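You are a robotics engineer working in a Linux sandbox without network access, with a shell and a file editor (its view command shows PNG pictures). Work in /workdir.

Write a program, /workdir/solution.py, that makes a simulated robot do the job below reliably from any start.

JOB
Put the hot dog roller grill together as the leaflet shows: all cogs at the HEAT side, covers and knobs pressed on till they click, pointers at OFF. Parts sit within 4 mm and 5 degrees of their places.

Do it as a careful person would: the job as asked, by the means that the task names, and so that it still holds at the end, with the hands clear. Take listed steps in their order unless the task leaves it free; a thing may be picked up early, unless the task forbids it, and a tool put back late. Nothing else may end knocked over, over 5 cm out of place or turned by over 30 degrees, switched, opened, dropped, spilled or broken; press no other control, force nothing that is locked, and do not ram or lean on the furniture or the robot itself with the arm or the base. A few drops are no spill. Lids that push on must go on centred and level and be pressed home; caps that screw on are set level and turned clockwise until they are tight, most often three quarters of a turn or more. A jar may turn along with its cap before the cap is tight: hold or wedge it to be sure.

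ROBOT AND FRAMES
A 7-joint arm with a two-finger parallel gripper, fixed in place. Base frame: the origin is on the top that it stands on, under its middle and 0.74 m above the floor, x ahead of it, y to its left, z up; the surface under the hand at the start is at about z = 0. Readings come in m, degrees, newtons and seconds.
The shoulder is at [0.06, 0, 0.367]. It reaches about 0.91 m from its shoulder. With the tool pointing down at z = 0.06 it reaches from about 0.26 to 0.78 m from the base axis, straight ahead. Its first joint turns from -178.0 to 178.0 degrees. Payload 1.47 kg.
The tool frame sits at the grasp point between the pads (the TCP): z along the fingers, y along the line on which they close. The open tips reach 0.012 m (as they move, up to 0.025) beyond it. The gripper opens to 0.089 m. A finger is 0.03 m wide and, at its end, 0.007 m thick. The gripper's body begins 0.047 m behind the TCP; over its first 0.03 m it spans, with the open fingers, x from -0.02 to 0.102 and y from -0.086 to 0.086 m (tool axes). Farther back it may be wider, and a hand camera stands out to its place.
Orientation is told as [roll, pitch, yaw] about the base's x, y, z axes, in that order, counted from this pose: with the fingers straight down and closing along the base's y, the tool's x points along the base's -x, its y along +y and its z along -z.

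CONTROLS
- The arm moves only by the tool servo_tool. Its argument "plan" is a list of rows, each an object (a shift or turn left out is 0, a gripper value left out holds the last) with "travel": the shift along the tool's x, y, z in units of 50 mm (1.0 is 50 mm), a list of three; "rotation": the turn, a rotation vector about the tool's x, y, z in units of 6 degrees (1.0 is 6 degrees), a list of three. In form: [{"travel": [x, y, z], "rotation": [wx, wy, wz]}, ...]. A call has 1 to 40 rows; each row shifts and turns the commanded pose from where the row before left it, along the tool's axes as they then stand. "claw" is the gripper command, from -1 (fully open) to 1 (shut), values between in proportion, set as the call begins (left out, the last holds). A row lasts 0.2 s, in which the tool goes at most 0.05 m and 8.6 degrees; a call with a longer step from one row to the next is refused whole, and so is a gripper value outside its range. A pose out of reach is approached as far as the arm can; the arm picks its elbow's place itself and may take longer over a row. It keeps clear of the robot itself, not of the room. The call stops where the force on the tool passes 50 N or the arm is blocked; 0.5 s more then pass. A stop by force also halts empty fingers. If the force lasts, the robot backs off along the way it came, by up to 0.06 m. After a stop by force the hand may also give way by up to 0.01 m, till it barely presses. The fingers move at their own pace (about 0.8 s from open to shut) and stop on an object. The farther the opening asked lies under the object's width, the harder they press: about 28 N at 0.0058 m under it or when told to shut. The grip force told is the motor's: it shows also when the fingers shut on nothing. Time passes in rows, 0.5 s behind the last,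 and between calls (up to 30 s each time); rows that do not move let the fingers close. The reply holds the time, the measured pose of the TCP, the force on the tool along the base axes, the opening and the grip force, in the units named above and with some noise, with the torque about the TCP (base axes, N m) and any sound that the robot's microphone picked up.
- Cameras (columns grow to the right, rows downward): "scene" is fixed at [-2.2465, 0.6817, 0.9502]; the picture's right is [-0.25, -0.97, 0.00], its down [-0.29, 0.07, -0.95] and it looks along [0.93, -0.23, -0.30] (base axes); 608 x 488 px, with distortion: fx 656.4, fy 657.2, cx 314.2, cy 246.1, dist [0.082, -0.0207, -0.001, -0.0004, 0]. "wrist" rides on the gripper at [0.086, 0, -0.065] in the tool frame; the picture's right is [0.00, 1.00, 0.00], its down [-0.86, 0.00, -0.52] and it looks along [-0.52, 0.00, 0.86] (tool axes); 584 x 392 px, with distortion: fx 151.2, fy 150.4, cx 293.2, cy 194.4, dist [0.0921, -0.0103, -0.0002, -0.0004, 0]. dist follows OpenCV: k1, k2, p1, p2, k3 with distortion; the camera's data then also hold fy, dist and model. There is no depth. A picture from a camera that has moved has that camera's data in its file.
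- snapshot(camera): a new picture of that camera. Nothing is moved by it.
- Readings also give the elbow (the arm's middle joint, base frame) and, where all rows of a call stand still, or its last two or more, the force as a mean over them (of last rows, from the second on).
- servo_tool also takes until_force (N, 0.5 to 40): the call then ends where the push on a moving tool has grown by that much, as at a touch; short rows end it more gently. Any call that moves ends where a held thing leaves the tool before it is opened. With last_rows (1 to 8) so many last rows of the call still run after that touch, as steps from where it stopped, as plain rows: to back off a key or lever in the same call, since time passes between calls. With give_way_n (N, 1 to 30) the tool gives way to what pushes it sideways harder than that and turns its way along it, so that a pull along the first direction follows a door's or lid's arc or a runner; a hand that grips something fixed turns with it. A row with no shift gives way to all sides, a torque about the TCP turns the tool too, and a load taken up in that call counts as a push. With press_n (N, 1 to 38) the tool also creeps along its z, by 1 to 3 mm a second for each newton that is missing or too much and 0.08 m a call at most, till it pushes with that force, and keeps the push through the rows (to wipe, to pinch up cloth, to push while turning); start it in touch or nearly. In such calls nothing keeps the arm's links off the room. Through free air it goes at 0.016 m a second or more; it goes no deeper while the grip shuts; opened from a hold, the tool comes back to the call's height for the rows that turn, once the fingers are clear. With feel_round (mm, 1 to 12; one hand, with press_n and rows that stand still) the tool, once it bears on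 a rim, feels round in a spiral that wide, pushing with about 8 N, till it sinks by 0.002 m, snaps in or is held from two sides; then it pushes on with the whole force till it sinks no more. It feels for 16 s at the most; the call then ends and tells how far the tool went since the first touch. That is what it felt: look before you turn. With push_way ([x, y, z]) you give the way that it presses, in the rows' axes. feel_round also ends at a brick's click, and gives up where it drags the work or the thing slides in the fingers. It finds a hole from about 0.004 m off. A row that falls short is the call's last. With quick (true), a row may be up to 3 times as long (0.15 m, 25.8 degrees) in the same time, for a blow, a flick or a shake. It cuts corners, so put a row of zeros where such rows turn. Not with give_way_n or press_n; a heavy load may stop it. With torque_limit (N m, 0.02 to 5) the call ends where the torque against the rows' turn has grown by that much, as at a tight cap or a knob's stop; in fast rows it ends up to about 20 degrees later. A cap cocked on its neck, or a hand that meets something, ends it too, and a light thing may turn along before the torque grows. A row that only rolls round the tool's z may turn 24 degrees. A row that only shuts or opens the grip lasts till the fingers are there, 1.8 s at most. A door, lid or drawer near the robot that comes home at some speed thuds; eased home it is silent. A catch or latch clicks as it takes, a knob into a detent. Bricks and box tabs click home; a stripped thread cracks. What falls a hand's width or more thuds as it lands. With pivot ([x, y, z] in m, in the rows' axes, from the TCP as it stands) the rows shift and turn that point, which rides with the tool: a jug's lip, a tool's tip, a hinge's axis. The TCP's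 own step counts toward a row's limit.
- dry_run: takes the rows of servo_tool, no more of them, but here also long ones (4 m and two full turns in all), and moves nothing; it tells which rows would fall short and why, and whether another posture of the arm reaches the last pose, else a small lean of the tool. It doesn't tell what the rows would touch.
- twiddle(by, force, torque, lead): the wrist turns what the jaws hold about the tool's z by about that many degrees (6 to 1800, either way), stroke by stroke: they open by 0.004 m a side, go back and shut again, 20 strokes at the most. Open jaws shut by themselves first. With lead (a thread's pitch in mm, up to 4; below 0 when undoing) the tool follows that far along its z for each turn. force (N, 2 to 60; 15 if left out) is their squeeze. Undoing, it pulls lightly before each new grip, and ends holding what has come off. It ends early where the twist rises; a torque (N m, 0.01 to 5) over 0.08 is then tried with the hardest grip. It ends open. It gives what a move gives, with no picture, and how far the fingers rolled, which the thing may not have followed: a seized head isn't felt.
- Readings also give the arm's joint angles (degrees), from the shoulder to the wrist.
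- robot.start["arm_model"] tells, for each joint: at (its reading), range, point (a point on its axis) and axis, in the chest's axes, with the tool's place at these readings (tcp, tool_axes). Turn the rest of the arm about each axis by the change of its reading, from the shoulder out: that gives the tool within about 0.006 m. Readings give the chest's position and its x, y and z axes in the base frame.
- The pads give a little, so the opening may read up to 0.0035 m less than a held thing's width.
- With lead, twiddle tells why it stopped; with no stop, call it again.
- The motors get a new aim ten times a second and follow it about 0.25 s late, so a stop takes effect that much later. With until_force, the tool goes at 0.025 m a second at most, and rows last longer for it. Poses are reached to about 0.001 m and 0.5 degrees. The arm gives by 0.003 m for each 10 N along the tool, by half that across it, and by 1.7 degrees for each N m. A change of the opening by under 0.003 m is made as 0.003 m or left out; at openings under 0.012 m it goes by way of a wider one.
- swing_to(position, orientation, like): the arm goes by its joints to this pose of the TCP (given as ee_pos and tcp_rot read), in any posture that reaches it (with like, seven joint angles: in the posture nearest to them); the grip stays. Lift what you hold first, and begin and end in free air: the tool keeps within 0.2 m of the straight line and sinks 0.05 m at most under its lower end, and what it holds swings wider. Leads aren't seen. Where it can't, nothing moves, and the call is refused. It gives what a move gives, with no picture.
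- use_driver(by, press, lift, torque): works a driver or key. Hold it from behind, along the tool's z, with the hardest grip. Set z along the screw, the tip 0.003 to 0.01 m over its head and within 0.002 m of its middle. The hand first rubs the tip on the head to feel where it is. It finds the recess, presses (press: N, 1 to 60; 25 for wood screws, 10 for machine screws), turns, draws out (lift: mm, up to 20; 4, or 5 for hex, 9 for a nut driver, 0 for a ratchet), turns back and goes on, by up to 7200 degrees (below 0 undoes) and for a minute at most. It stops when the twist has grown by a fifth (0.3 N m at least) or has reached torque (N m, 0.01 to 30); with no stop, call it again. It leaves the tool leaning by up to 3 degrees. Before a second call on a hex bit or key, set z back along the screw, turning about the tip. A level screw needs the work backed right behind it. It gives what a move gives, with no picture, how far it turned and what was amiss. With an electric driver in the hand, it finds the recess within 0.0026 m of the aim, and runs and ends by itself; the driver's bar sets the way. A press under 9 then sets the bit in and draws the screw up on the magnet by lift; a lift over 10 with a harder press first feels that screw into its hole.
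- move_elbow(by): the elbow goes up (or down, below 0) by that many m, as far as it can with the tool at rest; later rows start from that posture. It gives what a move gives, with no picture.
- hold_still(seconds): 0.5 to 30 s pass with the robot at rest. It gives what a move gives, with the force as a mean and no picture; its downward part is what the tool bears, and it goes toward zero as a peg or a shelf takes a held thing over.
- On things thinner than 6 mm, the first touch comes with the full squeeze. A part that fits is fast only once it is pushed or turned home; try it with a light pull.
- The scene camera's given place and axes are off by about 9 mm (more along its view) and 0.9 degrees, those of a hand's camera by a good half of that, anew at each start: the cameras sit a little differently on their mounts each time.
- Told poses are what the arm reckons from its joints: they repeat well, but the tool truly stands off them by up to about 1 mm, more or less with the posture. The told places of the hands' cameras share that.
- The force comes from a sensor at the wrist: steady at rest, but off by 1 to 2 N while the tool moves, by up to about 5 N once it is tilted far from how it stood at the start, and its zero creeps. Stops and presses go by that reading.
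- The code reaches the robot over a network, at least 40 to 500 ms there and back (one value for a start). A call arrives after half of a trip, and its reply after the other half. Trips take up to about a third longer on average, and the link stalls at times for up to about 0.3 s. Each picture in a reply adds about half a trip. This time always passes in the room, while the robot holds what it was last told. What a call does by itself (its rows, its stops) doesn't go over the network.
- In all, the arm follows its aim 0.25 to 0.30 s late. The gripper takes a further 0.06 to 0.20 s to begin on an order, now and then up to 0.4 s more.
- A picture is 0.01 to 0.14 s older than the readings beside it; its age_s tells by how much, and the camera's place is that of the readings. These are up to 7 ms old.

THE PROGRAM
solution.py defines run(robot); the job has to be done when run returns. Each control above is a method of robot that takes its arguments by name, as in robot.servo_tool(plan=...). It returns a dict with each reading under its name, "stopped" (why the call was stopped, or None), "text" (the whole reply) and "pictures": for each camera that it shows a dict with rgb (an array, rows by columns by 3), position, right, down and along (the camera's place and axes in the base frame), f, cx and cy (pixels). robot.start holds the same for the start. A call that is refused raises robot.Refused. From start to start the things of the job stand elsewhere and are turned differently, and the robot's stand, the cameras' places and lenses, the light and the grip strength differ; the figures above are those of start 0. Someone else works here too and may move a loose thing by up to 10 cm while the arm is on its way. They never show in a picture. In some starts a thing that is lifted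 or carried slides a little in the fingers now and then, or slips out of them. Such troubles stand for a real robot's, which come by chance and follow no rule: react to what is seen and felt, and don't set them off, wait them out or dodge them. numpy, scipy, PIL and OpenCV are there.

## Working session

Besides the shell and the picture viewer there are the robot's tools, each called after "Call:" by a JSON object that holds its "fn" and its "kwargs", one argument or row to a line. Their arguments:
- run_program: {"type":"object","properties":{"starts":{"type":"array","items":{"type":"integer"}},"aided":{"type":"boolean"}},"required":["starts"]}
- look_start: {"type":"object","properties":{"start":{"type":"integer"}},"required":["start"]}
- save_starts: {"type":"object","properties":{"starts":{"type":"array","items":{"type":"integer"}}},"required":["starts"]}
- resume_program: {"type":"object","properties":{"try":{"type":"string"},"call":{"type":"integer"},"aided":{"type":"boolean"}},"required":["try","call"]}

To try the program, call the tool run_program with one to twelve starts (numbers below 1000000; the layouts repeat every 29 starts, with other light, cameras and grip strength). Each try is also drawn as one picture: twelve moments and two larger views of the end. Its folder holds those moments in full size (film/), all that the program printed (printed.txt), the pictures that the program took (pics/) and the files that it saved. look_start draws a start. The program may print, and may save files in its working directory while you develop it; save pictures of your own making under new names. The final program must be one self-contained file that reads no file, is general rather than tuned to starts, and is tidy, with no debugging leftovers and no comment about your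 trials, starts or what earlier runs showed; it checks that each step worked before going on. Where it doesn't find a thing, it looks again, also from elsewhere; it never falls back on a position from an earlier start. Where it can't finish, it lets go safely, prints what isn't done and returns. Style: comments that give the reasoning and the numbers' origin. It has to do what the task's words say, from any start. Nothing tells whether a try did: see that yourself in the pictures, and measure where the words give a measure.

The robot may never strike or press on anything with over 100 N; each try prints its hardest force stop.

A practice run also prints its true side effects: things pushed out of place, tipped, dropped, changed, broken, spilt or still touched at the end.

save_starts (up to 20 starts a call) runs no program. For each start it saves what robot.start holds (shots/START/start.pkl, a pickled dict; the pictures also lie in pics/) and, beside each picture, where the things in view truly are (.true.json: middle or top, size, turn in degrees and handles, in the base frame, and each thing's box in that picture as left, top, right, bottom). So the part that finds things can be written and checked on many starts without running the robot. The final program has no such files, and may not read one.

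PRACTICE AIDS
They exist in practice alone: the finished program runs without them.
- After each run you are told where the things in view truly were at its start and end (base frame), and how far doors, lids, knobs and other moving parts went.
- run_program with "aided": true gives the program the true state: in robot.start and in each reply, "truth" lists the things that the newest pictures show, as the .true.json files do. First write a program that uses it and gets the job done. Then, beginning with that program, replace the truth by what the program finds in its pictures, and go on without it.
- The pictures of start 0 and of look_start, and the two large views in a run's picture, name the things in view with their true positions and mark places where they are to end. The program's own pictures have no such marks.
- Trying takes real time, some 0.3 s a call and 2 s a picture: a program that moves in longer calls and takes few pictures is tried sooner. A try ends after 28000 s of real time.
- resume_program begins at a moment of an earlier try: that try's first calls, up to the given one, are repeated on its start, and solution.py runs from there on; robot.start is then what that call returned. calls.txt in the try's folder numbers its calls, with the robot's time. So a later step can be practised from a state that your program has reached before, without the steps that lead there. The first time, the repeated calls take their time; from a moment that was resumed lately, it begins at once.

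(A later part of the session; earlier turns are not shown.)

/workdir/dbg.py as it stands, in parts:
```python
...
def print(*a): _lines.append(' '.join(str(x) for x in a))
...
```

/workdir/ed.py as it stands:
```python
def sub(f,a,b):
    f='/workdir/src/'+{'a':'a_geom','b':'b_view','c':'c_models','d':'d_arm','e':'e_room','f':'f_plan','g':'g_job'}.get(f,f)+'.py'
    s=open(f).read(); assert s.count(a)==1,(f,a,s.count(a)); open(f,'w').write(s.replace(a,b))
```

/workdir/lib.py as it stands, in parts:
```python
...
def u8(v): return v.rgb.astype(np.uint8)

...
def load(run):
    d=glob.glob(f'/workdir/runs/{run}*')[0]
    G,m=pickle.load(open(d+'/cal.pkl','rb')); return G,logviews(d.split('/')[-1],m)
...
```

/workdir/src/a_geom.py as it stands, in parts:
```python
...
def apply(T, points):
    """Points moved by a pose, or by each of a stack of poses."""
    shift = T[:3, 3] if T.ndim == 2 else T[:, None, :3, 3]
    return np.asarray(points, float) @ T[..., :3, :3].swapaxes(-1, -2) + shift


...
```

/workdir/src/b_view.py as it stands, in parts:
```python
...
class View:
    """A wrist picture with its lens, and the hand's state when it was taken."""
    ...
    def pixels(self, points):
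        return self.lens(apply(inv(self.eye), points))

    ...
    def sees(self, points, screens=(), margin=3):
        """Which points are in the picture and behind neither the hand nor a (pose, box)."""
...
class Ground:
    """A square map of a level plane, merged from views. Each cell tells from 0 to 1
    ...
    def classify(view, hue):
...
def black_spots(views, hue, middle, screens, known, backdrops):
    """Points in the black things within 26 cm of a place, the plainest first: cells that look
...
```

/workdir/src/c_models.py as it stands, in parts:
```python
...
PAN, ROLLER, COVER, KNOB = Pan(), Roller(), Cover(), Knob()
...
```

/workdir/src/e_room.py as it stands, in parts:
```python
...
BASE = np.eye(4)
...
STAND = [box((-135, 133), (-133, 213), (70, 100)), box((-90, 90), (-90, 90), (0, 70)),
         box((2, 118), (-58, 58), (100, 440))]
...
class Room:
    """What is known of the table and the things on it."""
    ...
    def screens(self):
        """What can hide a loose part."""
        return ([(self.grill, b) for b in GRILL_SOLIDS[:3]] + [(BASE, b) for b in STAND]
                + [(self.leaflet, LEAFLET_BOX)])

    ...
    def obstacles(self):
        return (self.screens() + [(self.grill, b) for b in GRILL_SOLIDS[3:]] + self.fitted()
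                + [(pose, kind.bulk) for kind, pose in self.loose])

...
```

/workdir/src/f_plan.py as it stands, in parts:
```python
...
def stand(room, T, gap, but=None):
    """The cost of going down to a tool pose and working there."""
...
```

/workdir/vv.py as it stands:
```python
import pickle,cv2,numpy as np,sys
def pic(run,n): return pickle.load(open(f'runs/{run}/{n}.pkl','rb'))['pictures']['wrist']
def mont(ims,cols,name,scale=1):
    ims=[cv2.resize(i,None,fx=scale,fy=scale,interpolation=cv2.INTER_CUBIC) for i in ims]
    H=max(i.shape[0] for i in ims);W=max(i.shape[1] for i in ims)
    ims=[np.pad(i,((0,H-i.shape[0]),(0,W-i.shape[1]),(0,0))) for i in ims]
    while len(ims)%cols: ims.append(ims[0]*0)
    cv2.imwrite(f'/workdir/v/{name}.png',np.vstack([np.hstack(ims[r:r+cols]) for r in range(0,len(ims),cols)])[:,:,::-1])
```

View /workdir/v/b.png

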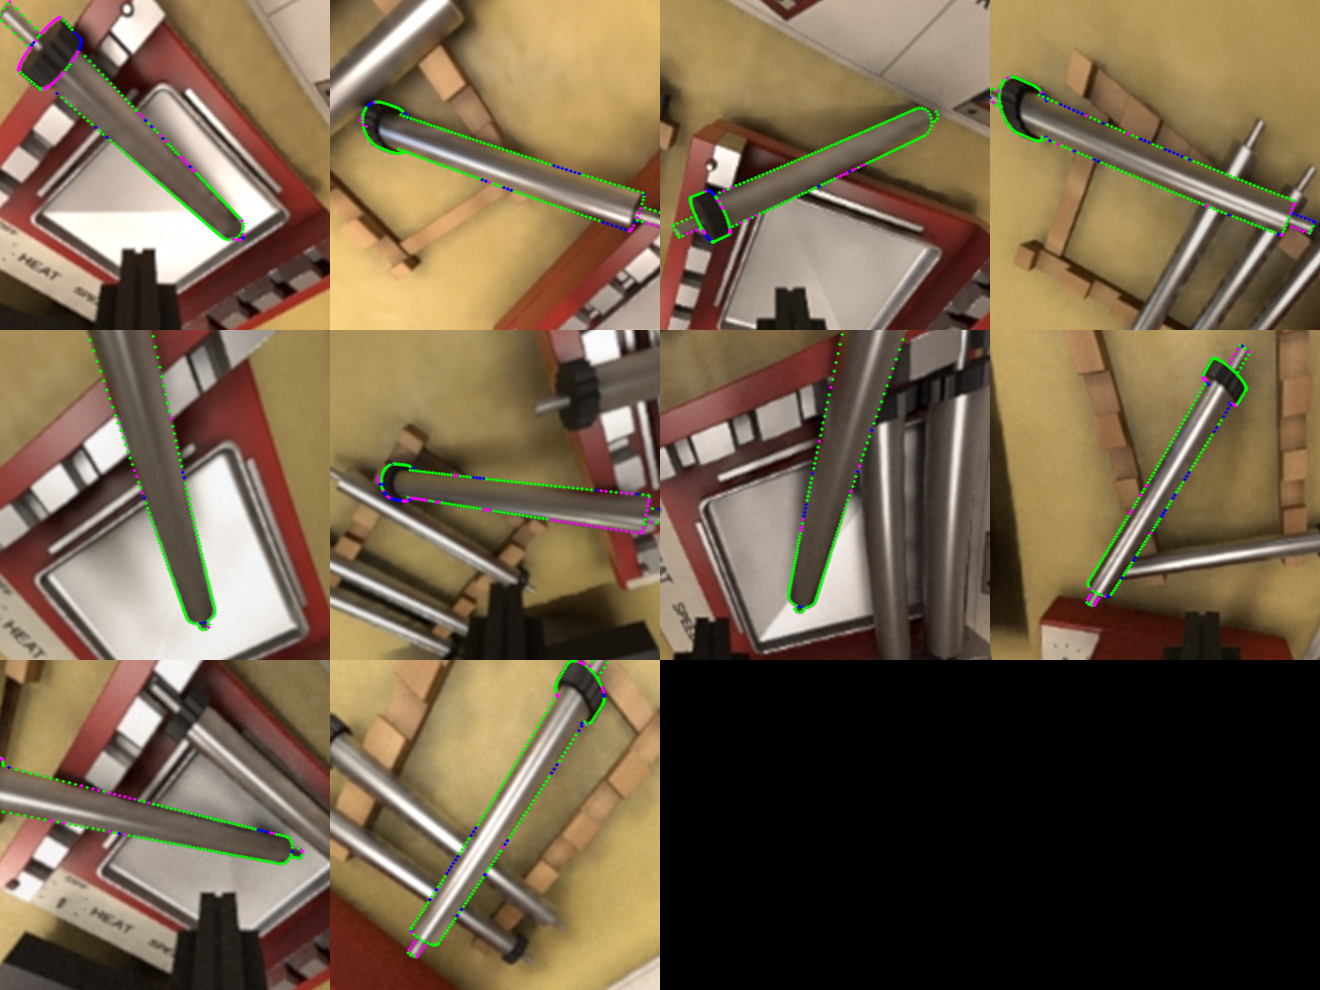

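```bash
cd /workdir && python3 - <<'E'
from ed import sub
sub('b','''    black = gaussian_filter(left * black * count, 1)
    spots = []
    while len(spots) < 8 and black.max() > 0.2:''','''    # Parts are thin; what is black all round is a shadow or a view of the stand.
    black = gaussian_filter(left * black * count, 1) - 2 * gaussian_filter(left * black * count, (4, 4, 1))
    spots = []
    while len(spots) < 8 and black.max() > 0.15:''')
E
cat > dr2.py <<'E'
from lib import *
KINDS={k.name:k for k in (PAN,ROLLER,COVER,KNOB)}
def cases(names,f='/tmp/drops.pkl'):
    for a,rd,k,p,V,t,q in pickle.load(open(f,'rb')):
        if k[-4:] not in names: continue
        r=Room.__new__(Room); r.__dict__=rd; r.loose=[(KINDS[n],T) for n,T in r.loose]; r.placed=[(KINDS[n],T) for n,T in r.placed]
        views=[]
        for d in V: v=View.__new__(View); v.__dict__=d; views.append(v)
        yield a,r,KINDS[k],p,views,t,q
E
cat > t30.py <<'E'
from dr2 import *
ims=[]
for run,room,kind,p,views,t,q in cases('ller knob'):
    c=np.array(t['centre']) if q is None else apply(q,[-0.0955,0,0])
    spots=black_spots(views,room.hue,p[:3,3],room.screens(),room.obstacles(),[(BASE,b) for b in STAND])
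    print(run[-2:],kind.name[-4:],c.round(2),[(i,((s-c)*1000).round().tolist()) for i,s in enumerate(spots) if np.linalg.norm(s-c)<0.03],len(spots),[int(v.sees(c[None],room.screens())[0]) for v in views],[round(float(map_coordinates(Ground.classify(v,room.hue)[...,2],v.pixels(c[None]).T[::-1],order=1)[0]),1) for v in views])
    if not any(np.linalg.norm(s-c)<0.03 for s in spots):
        for v in views:
            u=v.pixels(c).astype(int); im=np.pad(u8(v),((150,150),(150,150),(0,0)))[u[1]+110:u[1]+190,u[0]+110:u[0]+190]
            ims.append(im if im.shape==(80,80,3) else np.zeros((80,80,3),np.uint8))
mont(ims,8,'b',2)
E
python3 t30.py
```

```text
62 ller [0.38 0.24 0.12] [(0, [-1.0, 0.0, 11.0])] 8 [1, 1, 1, 1] [0.0, 1.0, 1.0, 1.0]
62 ller [0.29 0.41 0.02] [(0, [1.0, 5.0, 10.0])] 8 [1, 1, 1, 1] [0.5, 0.0, 0.0, 0.4]
62 knob [0.17 0.01 0.06] [] 8 [0, 0, 1, 1] [0.0, 0.0, 1.0, 1.0]
64 ller [0.37 0.14 0.12] [(0, [-4.0, -5.0, 1.0])] 8 [1, 1, 1, 1] [1.0, 1.0, 1.0, 1.0]
64 ller [0.32 0.45 0.02] [(2, [-4.0, 0.0, 11.0])] 8 [1, 0, 1, 1] [0.0, 0.0, 0.0, 0.9]
64 knob [ 0.19 -0.07  0.06] [(0, [-4.0, -2.0, 10.0])] 8 [1, 1, 1, 1] [1.0, 0.4, 0.9, 1.0]
64 knob [0.2  0.01 0.06] [(5, [0.0, -13.0, 2.0])] 8 [1, 1, 1, 1] [0.7, 0.3, 0.6, 0.9]
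65 ller [ 0.37 -0.09  0.13] [(0, [-2.0, -1.0, 7.0])] 8 [0, 1, 1, 1] [0.0, 0.0, 1.0, 1.0]
65 ller [0.35 0.02 0.04] [(3, [4.0, 2.0, 15.0])] 8 [0, 1, 1, 1] [0.0, 0.0, 0.0, 1.0]
65 knob [ 0.15 -0.43  0.01] [(6, [4.0, -5.0, -3.0])] 8 [1, 1, 1, 1] [0.6, 0.3, 0.2, 0.7]
65 knob [ 0.12 -0.19  0.01] [(0, [2.0, 2.0, 12.0])] 8 [1, 1, 1, 1] [1.0, 0.8, 1.0, 0.7]
66 ller [ 0.36 -0.03  0.13] [(0, [-0.0, -3.0, 4.0])] 8 [1, 1, 1, 1] [1.0, 1.0, 1.0, 1.0]
66 ller [0.3  0.18 0.02] [(0, [2.0, 2.0, 6.0])] 8 [0, 1, 1, 1] [0.5, 0.8, 1.0, 1.0]
70 ller [0.3  0.27 0.13] [(0, [4.0, 2.0, 1.0])] 8 [1, 0, 1, 1] [0.9, 1.0, 1.0, 1.0]
70 ller [0.24 0.5  0.02] [(0, [-3.0, 2.0, 10.0])] 8 [1, 1, 1, 1] [0.4, 0.3, 0.5, 0.0]
70 knob [ 0.04 -0.13  0.02] [] 8 [1, 0, 0, 0] [1.0, 1.0, 0.0, 0.0]
70 knob [0.17 0.17 0.06] [(5, [-6.0, 0.0, 7.0])] 8 [1, 1, 1, 1] [0.5, 1.0, 0.3, 0.6]
```

View /workdir/v/b.png

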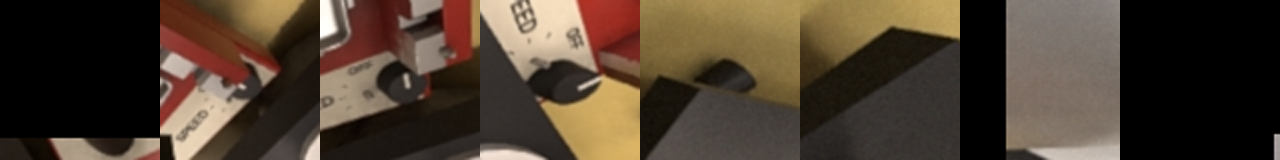

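```bash
cd /workdir && ls && wc -l src/*.py && cat build.sh && cat src/a_geom.py src/b_view.py
```

```text
__pycache__
ba0.py
base0.py
base1.py
build.sh
cal2.pkl
cal2b.pkl
dbg.py
dr.py
dr2.py
e1.py
e2.py
e3.py
e4.py
e5.py
e6.py
e7.py
ed.py
ex.sh
geo.py
h2.npy
k0.py
kin0.py
lib.py
m2.py
meas.py
old_arm.py
pics
pp.sh
runs
shots
sm.sh
solution.py
src
src_v1
src_v2
src_v3
start0
t1.py
t10.py
t11.py
t12.py
t13.py
t14.py
t15.py
t16.py
t17.py
t18.py
t19.py
t2.py
t20.py
t21.py
t22.py
t23.py
t24.py
t25.py
t26.py
t27.py
t28.py
t29.py
t3.py
t30.py
t4.py
t5.py
t6.py
t7.py
t8.py
t9.py
tab.py
tp.py
tr.sh
tw.py
tw2.py
tw3.py
v
vv.py
  103 src/a_geom.py
  328 src/b_view.py
  409 src/c_models.py
  195 src/d_arm.py
  127 src/e_room.py
  256 src/f_plan.py
  418 src/g_job.py
 1836 total
cd /workdir; cat src/[a-y]_*.py dbg.py > solution.py; python3 -m py_compile solution.py
import collections
import contextlib
import copy
import functools
import itertools
import operator

import cv2
import numpy as np
from scipy.ndimage import gaussian_filter, gaussian_filter1d, map_coordinates
from scipy.optimize import least_squares
from scipy.spatial.transform import Rotation

MM = 0.001


# ---------------------------------------------------------------- frames

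def frame(x=0.0, y=0.0, z=0.0, yaw=0.0):
    """A 4 x 4 pose: a shift (m) and a turn about z (degrees)."""
    return nudge([x, y, z, 0, 0, np.radians(yaw)])


def nudge(v):
    """A 4 x 4 pose from a shift (m) and a rotation vector (rad)."""
    T = np.eye(4)
    T[:3, :3] = Rotation.from_rotvec(v[3:]).as_matrix()
    T[:3, 3] = v[:3]
    return T


def tilt(about_x=0.0, about_y=0.0):
    return nudge([0, 0, 0, np.radians(about_x), np.radians(about_y), 0])


def apply(T, points):
    """Points moved by a pose, or by each of a stack of poses."""
    shift = T[:3, 3] if T.ndim == 2 else T[:, None, :3, 3]
    return np.asarray(points, float) @ T[..., :3, :3].swapaxes(-1, -2) + shift


inv = np.linalg.inv


def shifted(T, by):
    """A pose shifted along the base's axes."""
    T = T.copy()
    T[:3, 3] += by
    return T


def raised(T, dz):
    return shifted(T, (0, 0, dz))


def at_height(T, z):
    return raised(T, z - T[2, 3])


def heading(v):
    return np.degrees(np.arctan2(v[1], v[0]))


def apart(A, B):
    """Distance (m) and angle (degrees) between two poses."""
    turn = Rotation.from_matrix(A[:3, :3].T @ B[:3, :3]).magnitude()
    return np.linalg.norm(A[:3, 3] - B[:3, 3]), np.degrees(turn)


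def box(xs, ys, zs):
    """Lower and upper corner (m) of a box whose ranges are given in mm."""
    return np.sort(np.array([xs, ys, zs], float).T, axis=0) * MM


def corners(b):
    return np.array(list(itertools.product(*b.T)))


def filled(b, spacing):
    """A grid of points through a box, its faces included."""
    return np.array(list(itertools.product(
        *[np.linspace(lo, hi, int((hi - lo) / spacing) + 2) for lo, hi in b.T])))


def ring(radius, z, x=0.0, y=0.0, n=32):
    """Corners (m) of a level circle given in mm, counter-clockwise from above."""
    a = np.arange(n) * 2 * np.pi / n
    return np.c_[x + radius * np.cos(a), y + radius * np.sin(a), np.full(n, z)] * MM


def distance(points, T, b):
    """How far points are from the box b that stands at the pose T; below 0 inside."""
    d = abs((points - T[:3, 3]) @ T[:3, :3] - b.mean(0)) - (b[1] - b[0]) / 2
    return np.linalg.norm(np.maximum(d, 0), axis=-1) + np.minimum(d.max(-1), 0)


def crosses(start, ends, b):
    """Which lines from start to ends pass through the box b."""
    d = ends - start
    d = np.where(np.abs(d) < 1e-9, 1e-9, d)
    t0, t1 = (b[0] - start) / d, (b[1] - start) / d
    enter, leave = np.minimum(t0, t1).max(-1), np.maximum(t0, t1).min(-1)
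    return (enter < leave) & (enter < 1) & (leave > 0)


# ---------------------------------------------------------------- pictures

def hand_boxes(gap):
    """Boxes (tool frame) that hold all of the hand that the wrist camera can see."""
    half = gap / 2 / MM
    parts = [box((-40, 30), (-90, 90), (-200, -40))]
    for s in (-1, 1):
        parts.append(box((-18, 18), (s * (half - 1.5), s * (half + 15)), (-45, 28)))
        parts.append(box((-15, 15), (s * (half - 1.5), s * (half + 45)), (-60, -12)))
    return parts


def sample(image, uv):
    """An image's values at a table of pixels."""
    return cv2.remap(image, uv.astype(np.float32), None, cv2.INTER_LINEAR)


class View:
    """A wrist picture with its lens, and the hand's state when it was taken."""

    def __init__(self, picture, tool, gap, mount):
        self.rgb = picture['rgb'].astype(np.float32)
        axes = np.array([picture['right'], picture['down'], picture['along']], float).T
        self.told = np.eye(4)
        self.told[:3, :3] = Rotation.from_matrix(axes).as_matrix()
        self.told[:3, 3] = picture['position']
        self.focal = np.array([picture['f'], picture['fy']])
        self.centre = np.array([picture['cx'], picture['cy']])
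        self.dist = picture['dist']
        self.tool, self.gap = tool, gap
        self.mount = mount      # the mount's error; all views share this one array
        r, g, b = self.rgb.transpose(2, 0, 1)
        # Red paint is dark in green; black plastic is dark in red; steel has none of the
        # tint of the table or the paint, in light or in shade. Before an unknown background
        # any change of colour counts.
        self.channels = {'green': g, 'red': r, 'tint': 250 * np.log((r + g + 16) / (2 * b + 16)),
                         'any': 18 * np.sqrt(self.rgb)}
        self.slopes = {}

    @property
    def eye(self):
        return self.told @ self.mount

    def imagined(self, tool):
        """The same camera with the hand at another pose, to tell what it would see."""
        other = copy.copy(self)
        other.tool, other.told = tool, tool @ inv(self.tool) @ self.told
        return other

    def lens(self, q):
        """Pixels of points in the camera's frame; far off the picture if out of view."""
        depth = np.maximum(q[..., 2], 1e-4)
        x, y = q[..., 0] / depth, q[..., 1] / depth
        r2 = x * x + y * y
        k1, k2, p1, p2 = self.dist[:4]
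        g = 1 + k1 * r2 + k2 * r2 * r2
        uv = np.stack([x * g + 2 * p1 * x * y + p2 * (r2 + 2 * x * x),
                       y * g + p1 * (r2 + 2 * y * y) + 2 * p2 * x * y], -1)
        return np.where(r2[..., None] < 5, uv * self.focal + self.centre, -1000.0)

    def pixels(self, points):
        return self.lens(apply(inv(self.eye), points))

    def read(self, channel, points):
        uv = self.pixels(points)
        return map_coordinates(self.channels[channel], [uv[..., 1], uv[..., 0]], order=1)

    def steepness(self, channel, uv, normal):
        """How fast a channel rises along normals at pixels; for 'any', how much faster the
        colour changes along them than across."""
        if channel not in self.slopes:
            gy, gx = np.gradient(cv2.GaussianBlur(self.channels[channel], (0, 0), 1.3), axis=(0, 1))
            self.slopes[channel] = np.dstack([gx, gy] if gx.ndim == 2 else
                                             [(a * b).mean(2) for a, b in ((gx, gx), (gx, gy), (gy, gy))])
        slope = sample(self.slopes[channel], uv)
        if channel != 'any':
            return (slope * normal).sum(-1)
        x, y = normal.T
        along, across = (np.sqrt(abs((slope * np.c_[a * a, 2 * a * b, b * b]).sum(-1))) for a, b in ((x, y), (y, -x)))
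        return along - 2 * across

    def sees(self, points, screens=(), margin=3):
        """Which points are in the picture and behind neither the hand nor a (pose, box)."""
        uv = self.pixels(points)
        size = np.array(self.rgb.shape[1::-1])
        seen = ((uv > margin) & (uv < size - 1 - margin)).all(-1)
        for T, b in [(self.tool, b) for b in hand_boxes(self.gap)] + list(screens):
            back = inv(T)
            seen &= ~crosses(apply(back, self.eye[:3, 3]), apply(back, points), b)
        return seen


def outline(points, to_camera):
    """The silhouette of a convex solid, as edges with the solid on their dark side."""
    q = apply(to_camera, points)
    flat = (q[:, :2] / np.maximum(q[:, 2:], 1e-3)).astype(np.float32)
    return loop(points[cv2.convexHull(flat, clockwise=True, returnPoints=False)[:, 0]])


def loop(points):
    return np.stack([points, np.roll(points, -1, 0)], 1)


def edge_points(edges, spacing):
    """Evenly spread points on edges (n x 2 x 3), and the edges' directions there."""
    along = edges[:, 1] - edges[:, 0]
    length = np.linalg.norm(along, axis=1)
    ends = np.cumsum(length)
    s = np.arange(spacing / 2, ends[-1], spacing)
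    i = np.searchsorted(ends, s)
    way = along[i] / length[i, None]
    return edges[i, 1] - way * (ends[i] - s)[:, None], way


def visible_edges(view, model, pose, screens):
    """For each group of a model's edges its channel, the points that the view shows
    (in the model's frame) and their normals in the picture, from dark to light.

    A model maps the pose in the camera's frame to groups of (channel, edges,
    spacing of the points, boxes of its own that can hide them).
    """
    M = inv(view.eye) @ pose
    for channel, edges, spacing, own in model(M):
        P, way = edge_points(edges, spacing)
        keep = view.sees(apply(pose, P), [(pose, b) for b in own] + list(screens))
        if keep.any():
            P, way = P[keep], way[keep]
            along = view.lens(apply(M, P + 1e-5 * way)) - view.lens(apply(M, P))
            yield channel, P, along[:, ::-1] * [-1, 1] / np.linalg.norm(along, axis=1)[:, None]


def find_edges(view, channel, uv, normal, reach):
    """For each pixel the offset along its normal to the next step from dark to light."""
    s = np.arange(-reach - 2, reach + 2.01, 0.5)
    side = normal[:, ::-1] * [1, -1]
    at = (uv[:, None, None] + s[:, None, None] * normal[:, None, None]
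          + np.array([-1, 0, 1])[:, None] * side[:, None, None])
    profile = np.array([map_coordinates(plane, [at[..., 1], at[..., 0]], order=1, mode='nearest').mean(-1)
                        for plane in np.moveaxis(np.atleast_3d(view.channels[channel]), 2, 0)])
    slope = 2 * gaussian_filter1d(profile, 1.3, axis=2, order=1, mode='nearest')
    slope = np.sqrt(np.mean(slope ** 2, 0)) if channel == 'any' else slope[0]
    peak = (slope >= np.roll(slope, 1, 1)) & (slope > np.roll(slope, -1, 1)) & (abs(s) <= reach)
    merit = np.where(peak, np.sqrt(np.maximum(slope, 0)) * np.exp(-(s / reach) ** 2), 0)
    k = np.clip(merit.argmax(1), 1, len(s) - 2)
    rows = np.arange(len(k))
    a, b, c = slope[rows, k - 1], slope[rows, k], slope[rows, k + 1]
    offset = s[k] + 0.25 * (a - c) / np.minimum(a - 2 * b + c, -1e-6)
    # Grain makes slopes of about 2 levels a pixel; from 15 on an edge counts in full.
    weight = np.clip((b - 3) / 12, 0, 1) * (merit.max(1) > 0)
    return np.where(weight > 0, offset, 0), weight


def measure(view, model, pose, reach, screens):
    """Edge offsets (px) of a model in a view, their weights, and their derivatives
    by a nudge of the thing (6) and of the camera's mount (6)."""
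    M = inv(view.eye) @ pose
    for channel, P, normal in visible_edges(view, model, pose, screens):
        Q = apply(M, P)
        uv = view.lens(Q)
        offset, weight = find_edges(view, channel, uv, normal, reach)
        J = np.stack([((view.lens(Q + e) - uv) * normal).sum(1)
                      for e in 1e-5 * np.eye(3)], -1) / 1e-5
        own = J @ M[:3, :3]
        yield np.c_[offset, weight, own, np.cross(P, own), -J, -np.cross(Q, J)]


def fit(views, model, pose, spread, reaches=(3, 2, 1.5), screens=(), axes=None, calibrate=False):
    """Settle a model on the edges in some views.

    spread tells how far the pose may be off along and about its own axes, or those
    of the frame axes (mm, degrees; 0 holds it fixed). With calibrate the camera's
    mount is fitted too.
    Returns the pose and the share of the visible edges that lie where they should.
    """
    sigma = np.r_[spread, [10, 10, 10, 1, 1, 1] if calibrate else np.zeros(6)]
    sigma = np.diag(sigma * np.tile(np.repeat([MM, np.radians(1)], 3), 2))
    if axes is not None:
        R, p = (inv(pose) @ axes)[:3, :3], (inv(pose) @ axes)[:3, 3]
        sigma[:6] = np.block([[R, np.cross(p, R.T).T], [0 * R, R]]) @ sigma[:6]
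    moved = np.zeros(12)        # in units of sigma
    for reach in reaches:
        m = np.vstack([np.zeros((0, 14))] + [rows for v in views for rows in measure(v, model, pose, reach, screens)])
        if len(m) < 12:
            return pose, 0.0
        offset, weight, A = m[:, 0], m[:, 1], m[:, 2:] @ sigma
        step = np.zeros(12)
        for scale in np.geomspace(reach / 2, 0.5, 6):
            # Neighbouring points share their errors, so each counts as if 1 px unsure.
            w = weight / (1 + ((offset - A @ step) / scale) ** 2)
            step = np.linalg.solve(A.T @ (A * w[:, None]) + np.eye(12),
                                   A.T @ (w * offset) - moved)
        moved += step
        pose = pose @ nudge(sigma[:6] @ step)
        if calibrate:
            views[0].mount[:] = views[0].mount @ nudge(sigma[6:] @ step)
    return pose, np.mean((weight > 0.1) & (abs(offset - A @ step) < 0.9))


def search(views, model, pose, ranges, screens=(), axes=None):
    """The pose on a grid round the given one whose edges match the pictures best, and its score.

    ranges maps an axis (0 to 5) of the pose, or of the frame axes, to (reach, step)
    in mm or degrees.
    """
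    axes = pose if axes is None else axes
    steps = [np.arange(-ranges[k][0], ranges[k][0] + 1e-6, ranges[k][1]) if k in ranges
             else [0.0] for k in range(6)]
    grid = np.array(list(itertools.product(*steps)))
    turns = Rotation.from_rotvec(grid[:, 3:], degrees=True).as_matrix()
    score = np.zeros(len(grid))
    for view in views:
        M = inv(view.eye) @ axes
        for channel, P, normal in visible_edges(view, model, pose, screens):
            P, normal = apply(inv(axes) @ pose, P[::2]), normal[::2]
            uv = view.lens(apply(M, P @ turns.transpose(0, 2, 1) + grid[:, None, :3] * MM))
            score += np.sqrt(np.clip(view.steepness(channel, uv, normal) - 1, 0, 16)).sum(1)
    best = grid[score.argmax()]
    return axes @ nudge(np.r_[best[:3] * MM, np.radians(best[3:])]) @ inv(axes) @ pose, score.max()


# ---------------------------------------------------------------- maps of the table

def ramp(value, zero, one):
    return np.clip((value - zero) / (one - zero), 0, 1)


def hues(view):
    """Log ratios red to green and green to blue; shade and exposure leave them alone."""
    logs = np.log(cv2.GaussianBlur(view.rgb, (0, 0), 0.7) + 8)
    return logs[..., 0] - logs[..., 1], logs[..., 1] - logs[..., 2]


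def table_hue(views):
    """The hue of the table in this light: that of the yellowest fifth of the pixels."""
    a, b = np.hstack([np.reshape(hues(v), (2, -1)) for v in views])
    yellow = b - abs(a - 0.15)
    most = yellow > np.percentile(yellow, 80)
    return np.median(a[most]), np.median(b[most])


class Ground:
    """A square map of a level plane, merged from views. Each cell tells from 0 to 1
    how solid (unlike the table), red and dark it looks, and whether any view shows
    bare table there."""

    def __init__(self, views, hue, middle, half, z=0.014, cell=0.004, screens=()):
        s = np.arange(-half, half, cell)
        self.cell, self.origin = cell, np.asarray(middle[:2]) - half
        x, y = np.meshgrid(middle[0] + s, middle[1] + s, indexing='ij')
        self.points = np.dstack([x, y, np.full_like(x, z)])
        self.bare = np.zeros(x.shape, bool)
        total, sums = np.zeros(x.shape), np.zeros((3,) + x.shape)
        for view in views:
            uv = view.pixels(self.points)
            seen = uv[..., 0] > 0
            seen[seen] = view.sees(self.points[seen], screens)
            classes = sample(self.classify(view, hue), uv).transpose(2, 0, 1)
            self.bare |= seen & (classes[0] < 0.3)
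            # Near views are the sharpest and the least slanted.
            weight = seen / np.linalg.norm(self.points - view.eye[:3, 3], axis=-1) ** 8
            total += weight
            sums += weight * classes
        self.seen = total > 0
        self.solid, self.red, self.dark = sums / np.maximum(total, 1e-9)

    @staticmethod
    def classify(view, hue):
        # Grey things lie about 0.42 under the table in green to blue, the paint more
        # than 0.6 over it in red to green. Shadows keep 40 % of the table's brightness.
        a, b = hues(view)
        yellow = ramp(b - hue[1], -0.3, -0.15) * ramp(a - hue[0], 0.45, 0.25)
        bright = view.channels['red'] / np.average(view.channels['red'], weights=yellow + 1e-6)
        return np.dstack([1 - yellow * ramp(bright, 0.22, 0.35), ramp(a - hue[0], 0.25, 0.6),
                          ramp(bright, 0.6, 0.35)]).astype(np.float32)

    def read(self, layer, points):
        cells = (np.asarray(points)[..., :2] - self.origin) / self.cell
        return map_coordinates(layer, np.moveaxis(cells, -1, 0), order=1, mode='nearest')

    def match(self, layer, length, width, yaws, count):
        """The best places (x, y, yaw) for a rectangle (m) that is filled in a layer,
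        with that layer empty round it."""
        n = int((np.hypot(length, width) / 2 + 0.025) / self.cell)
        offsets = np.dstack([*np.mgrid[-n:n + 1, -n:n + 1], np.zeros((2 * n + 1,) * 2)]) * self.cell

        def outside(points, T):
            return (abs(apply(inv(T), points)[..., :2]) - [length / 2, width / 2]).max(-1)

        layer = np.where(self.seen, layer, 0.3).astype(np.float32)
        scores = []
        for yaw in yaws:
            d = outside(offsets, frame(yaw=yaw))
            core, band = 1.0 * (d < -0.003), 1.0 * ((d > 0.005) & (d < 0.018))
            scores.append(cv2.filter2D(layer, -1, core / core.sum() - band / band.sum()))
        best, which = np.max(scores, 0), np.argmax(scores, 0)
        places = []
        while len(places) < count and best.max() > 0.15:
            at = np.unravel_index(best.argmax(), best.shape)
            places.append((*self.points[at][:2], yaws[which[at]]))
            best[outside(self.points, frame(*places[-1][:2], 0, places[-1][2])) < 0.01] = 0
        return places


def black_spots(views, hue, middle, screens, known, backdrops):
    """Points in the black things within 26 cm of a place, the plainest first: cells that look
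    black in all views, lie in no known (pose, box), and are seen before no black backdrop."""
    shape = (105, 105, 32)
    grid = np.moveaxis(np.indices(shape), 0, -1) * 0.005 + [middle[0] - 0.26, middle[1] - 0.26, 0.007]
    black, count = np.ones(shape), np.zeros(shape)
    for view in views:
        solid, red, dark = Ground.classify(view, hue).transpose(2, 0, 1)
        seen = black > 0
        seen[seen] = view.sees(grid[seen], screens)
        at = view.pixels(grid[seen]).T[::-1]
        black[seen] = np.minimum(black[seen], map_coordinates(solid * dark * (1 - red), at, order=1))
        seen &= black > 0
        count[seen] += view.sees(3 * grid[seen] - 2 * view.eye[:3, 3], backdrops)
    left = (black > 0) & (count >= 2)
    left[left] = np.min([distance(grid[left], T, b) for T, b in known], 0) > 0.003
    # Parts are thin; what is black all round is a shadow or a view of the stand.
    black = gaussian_filter(left * black * count, 1) - 2 * gaussian_filter(left * black * count, (4, 4, 1))
    spots = []
    while len(spots) < 8 and black.max() > 0.15:
        spots.append(grid[np.unravel_index(black.argmax(), shape)])
        black[np.linalg.norm(grid - spots[-1], axis=-1) < 0.035] = 0
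    return spots
```

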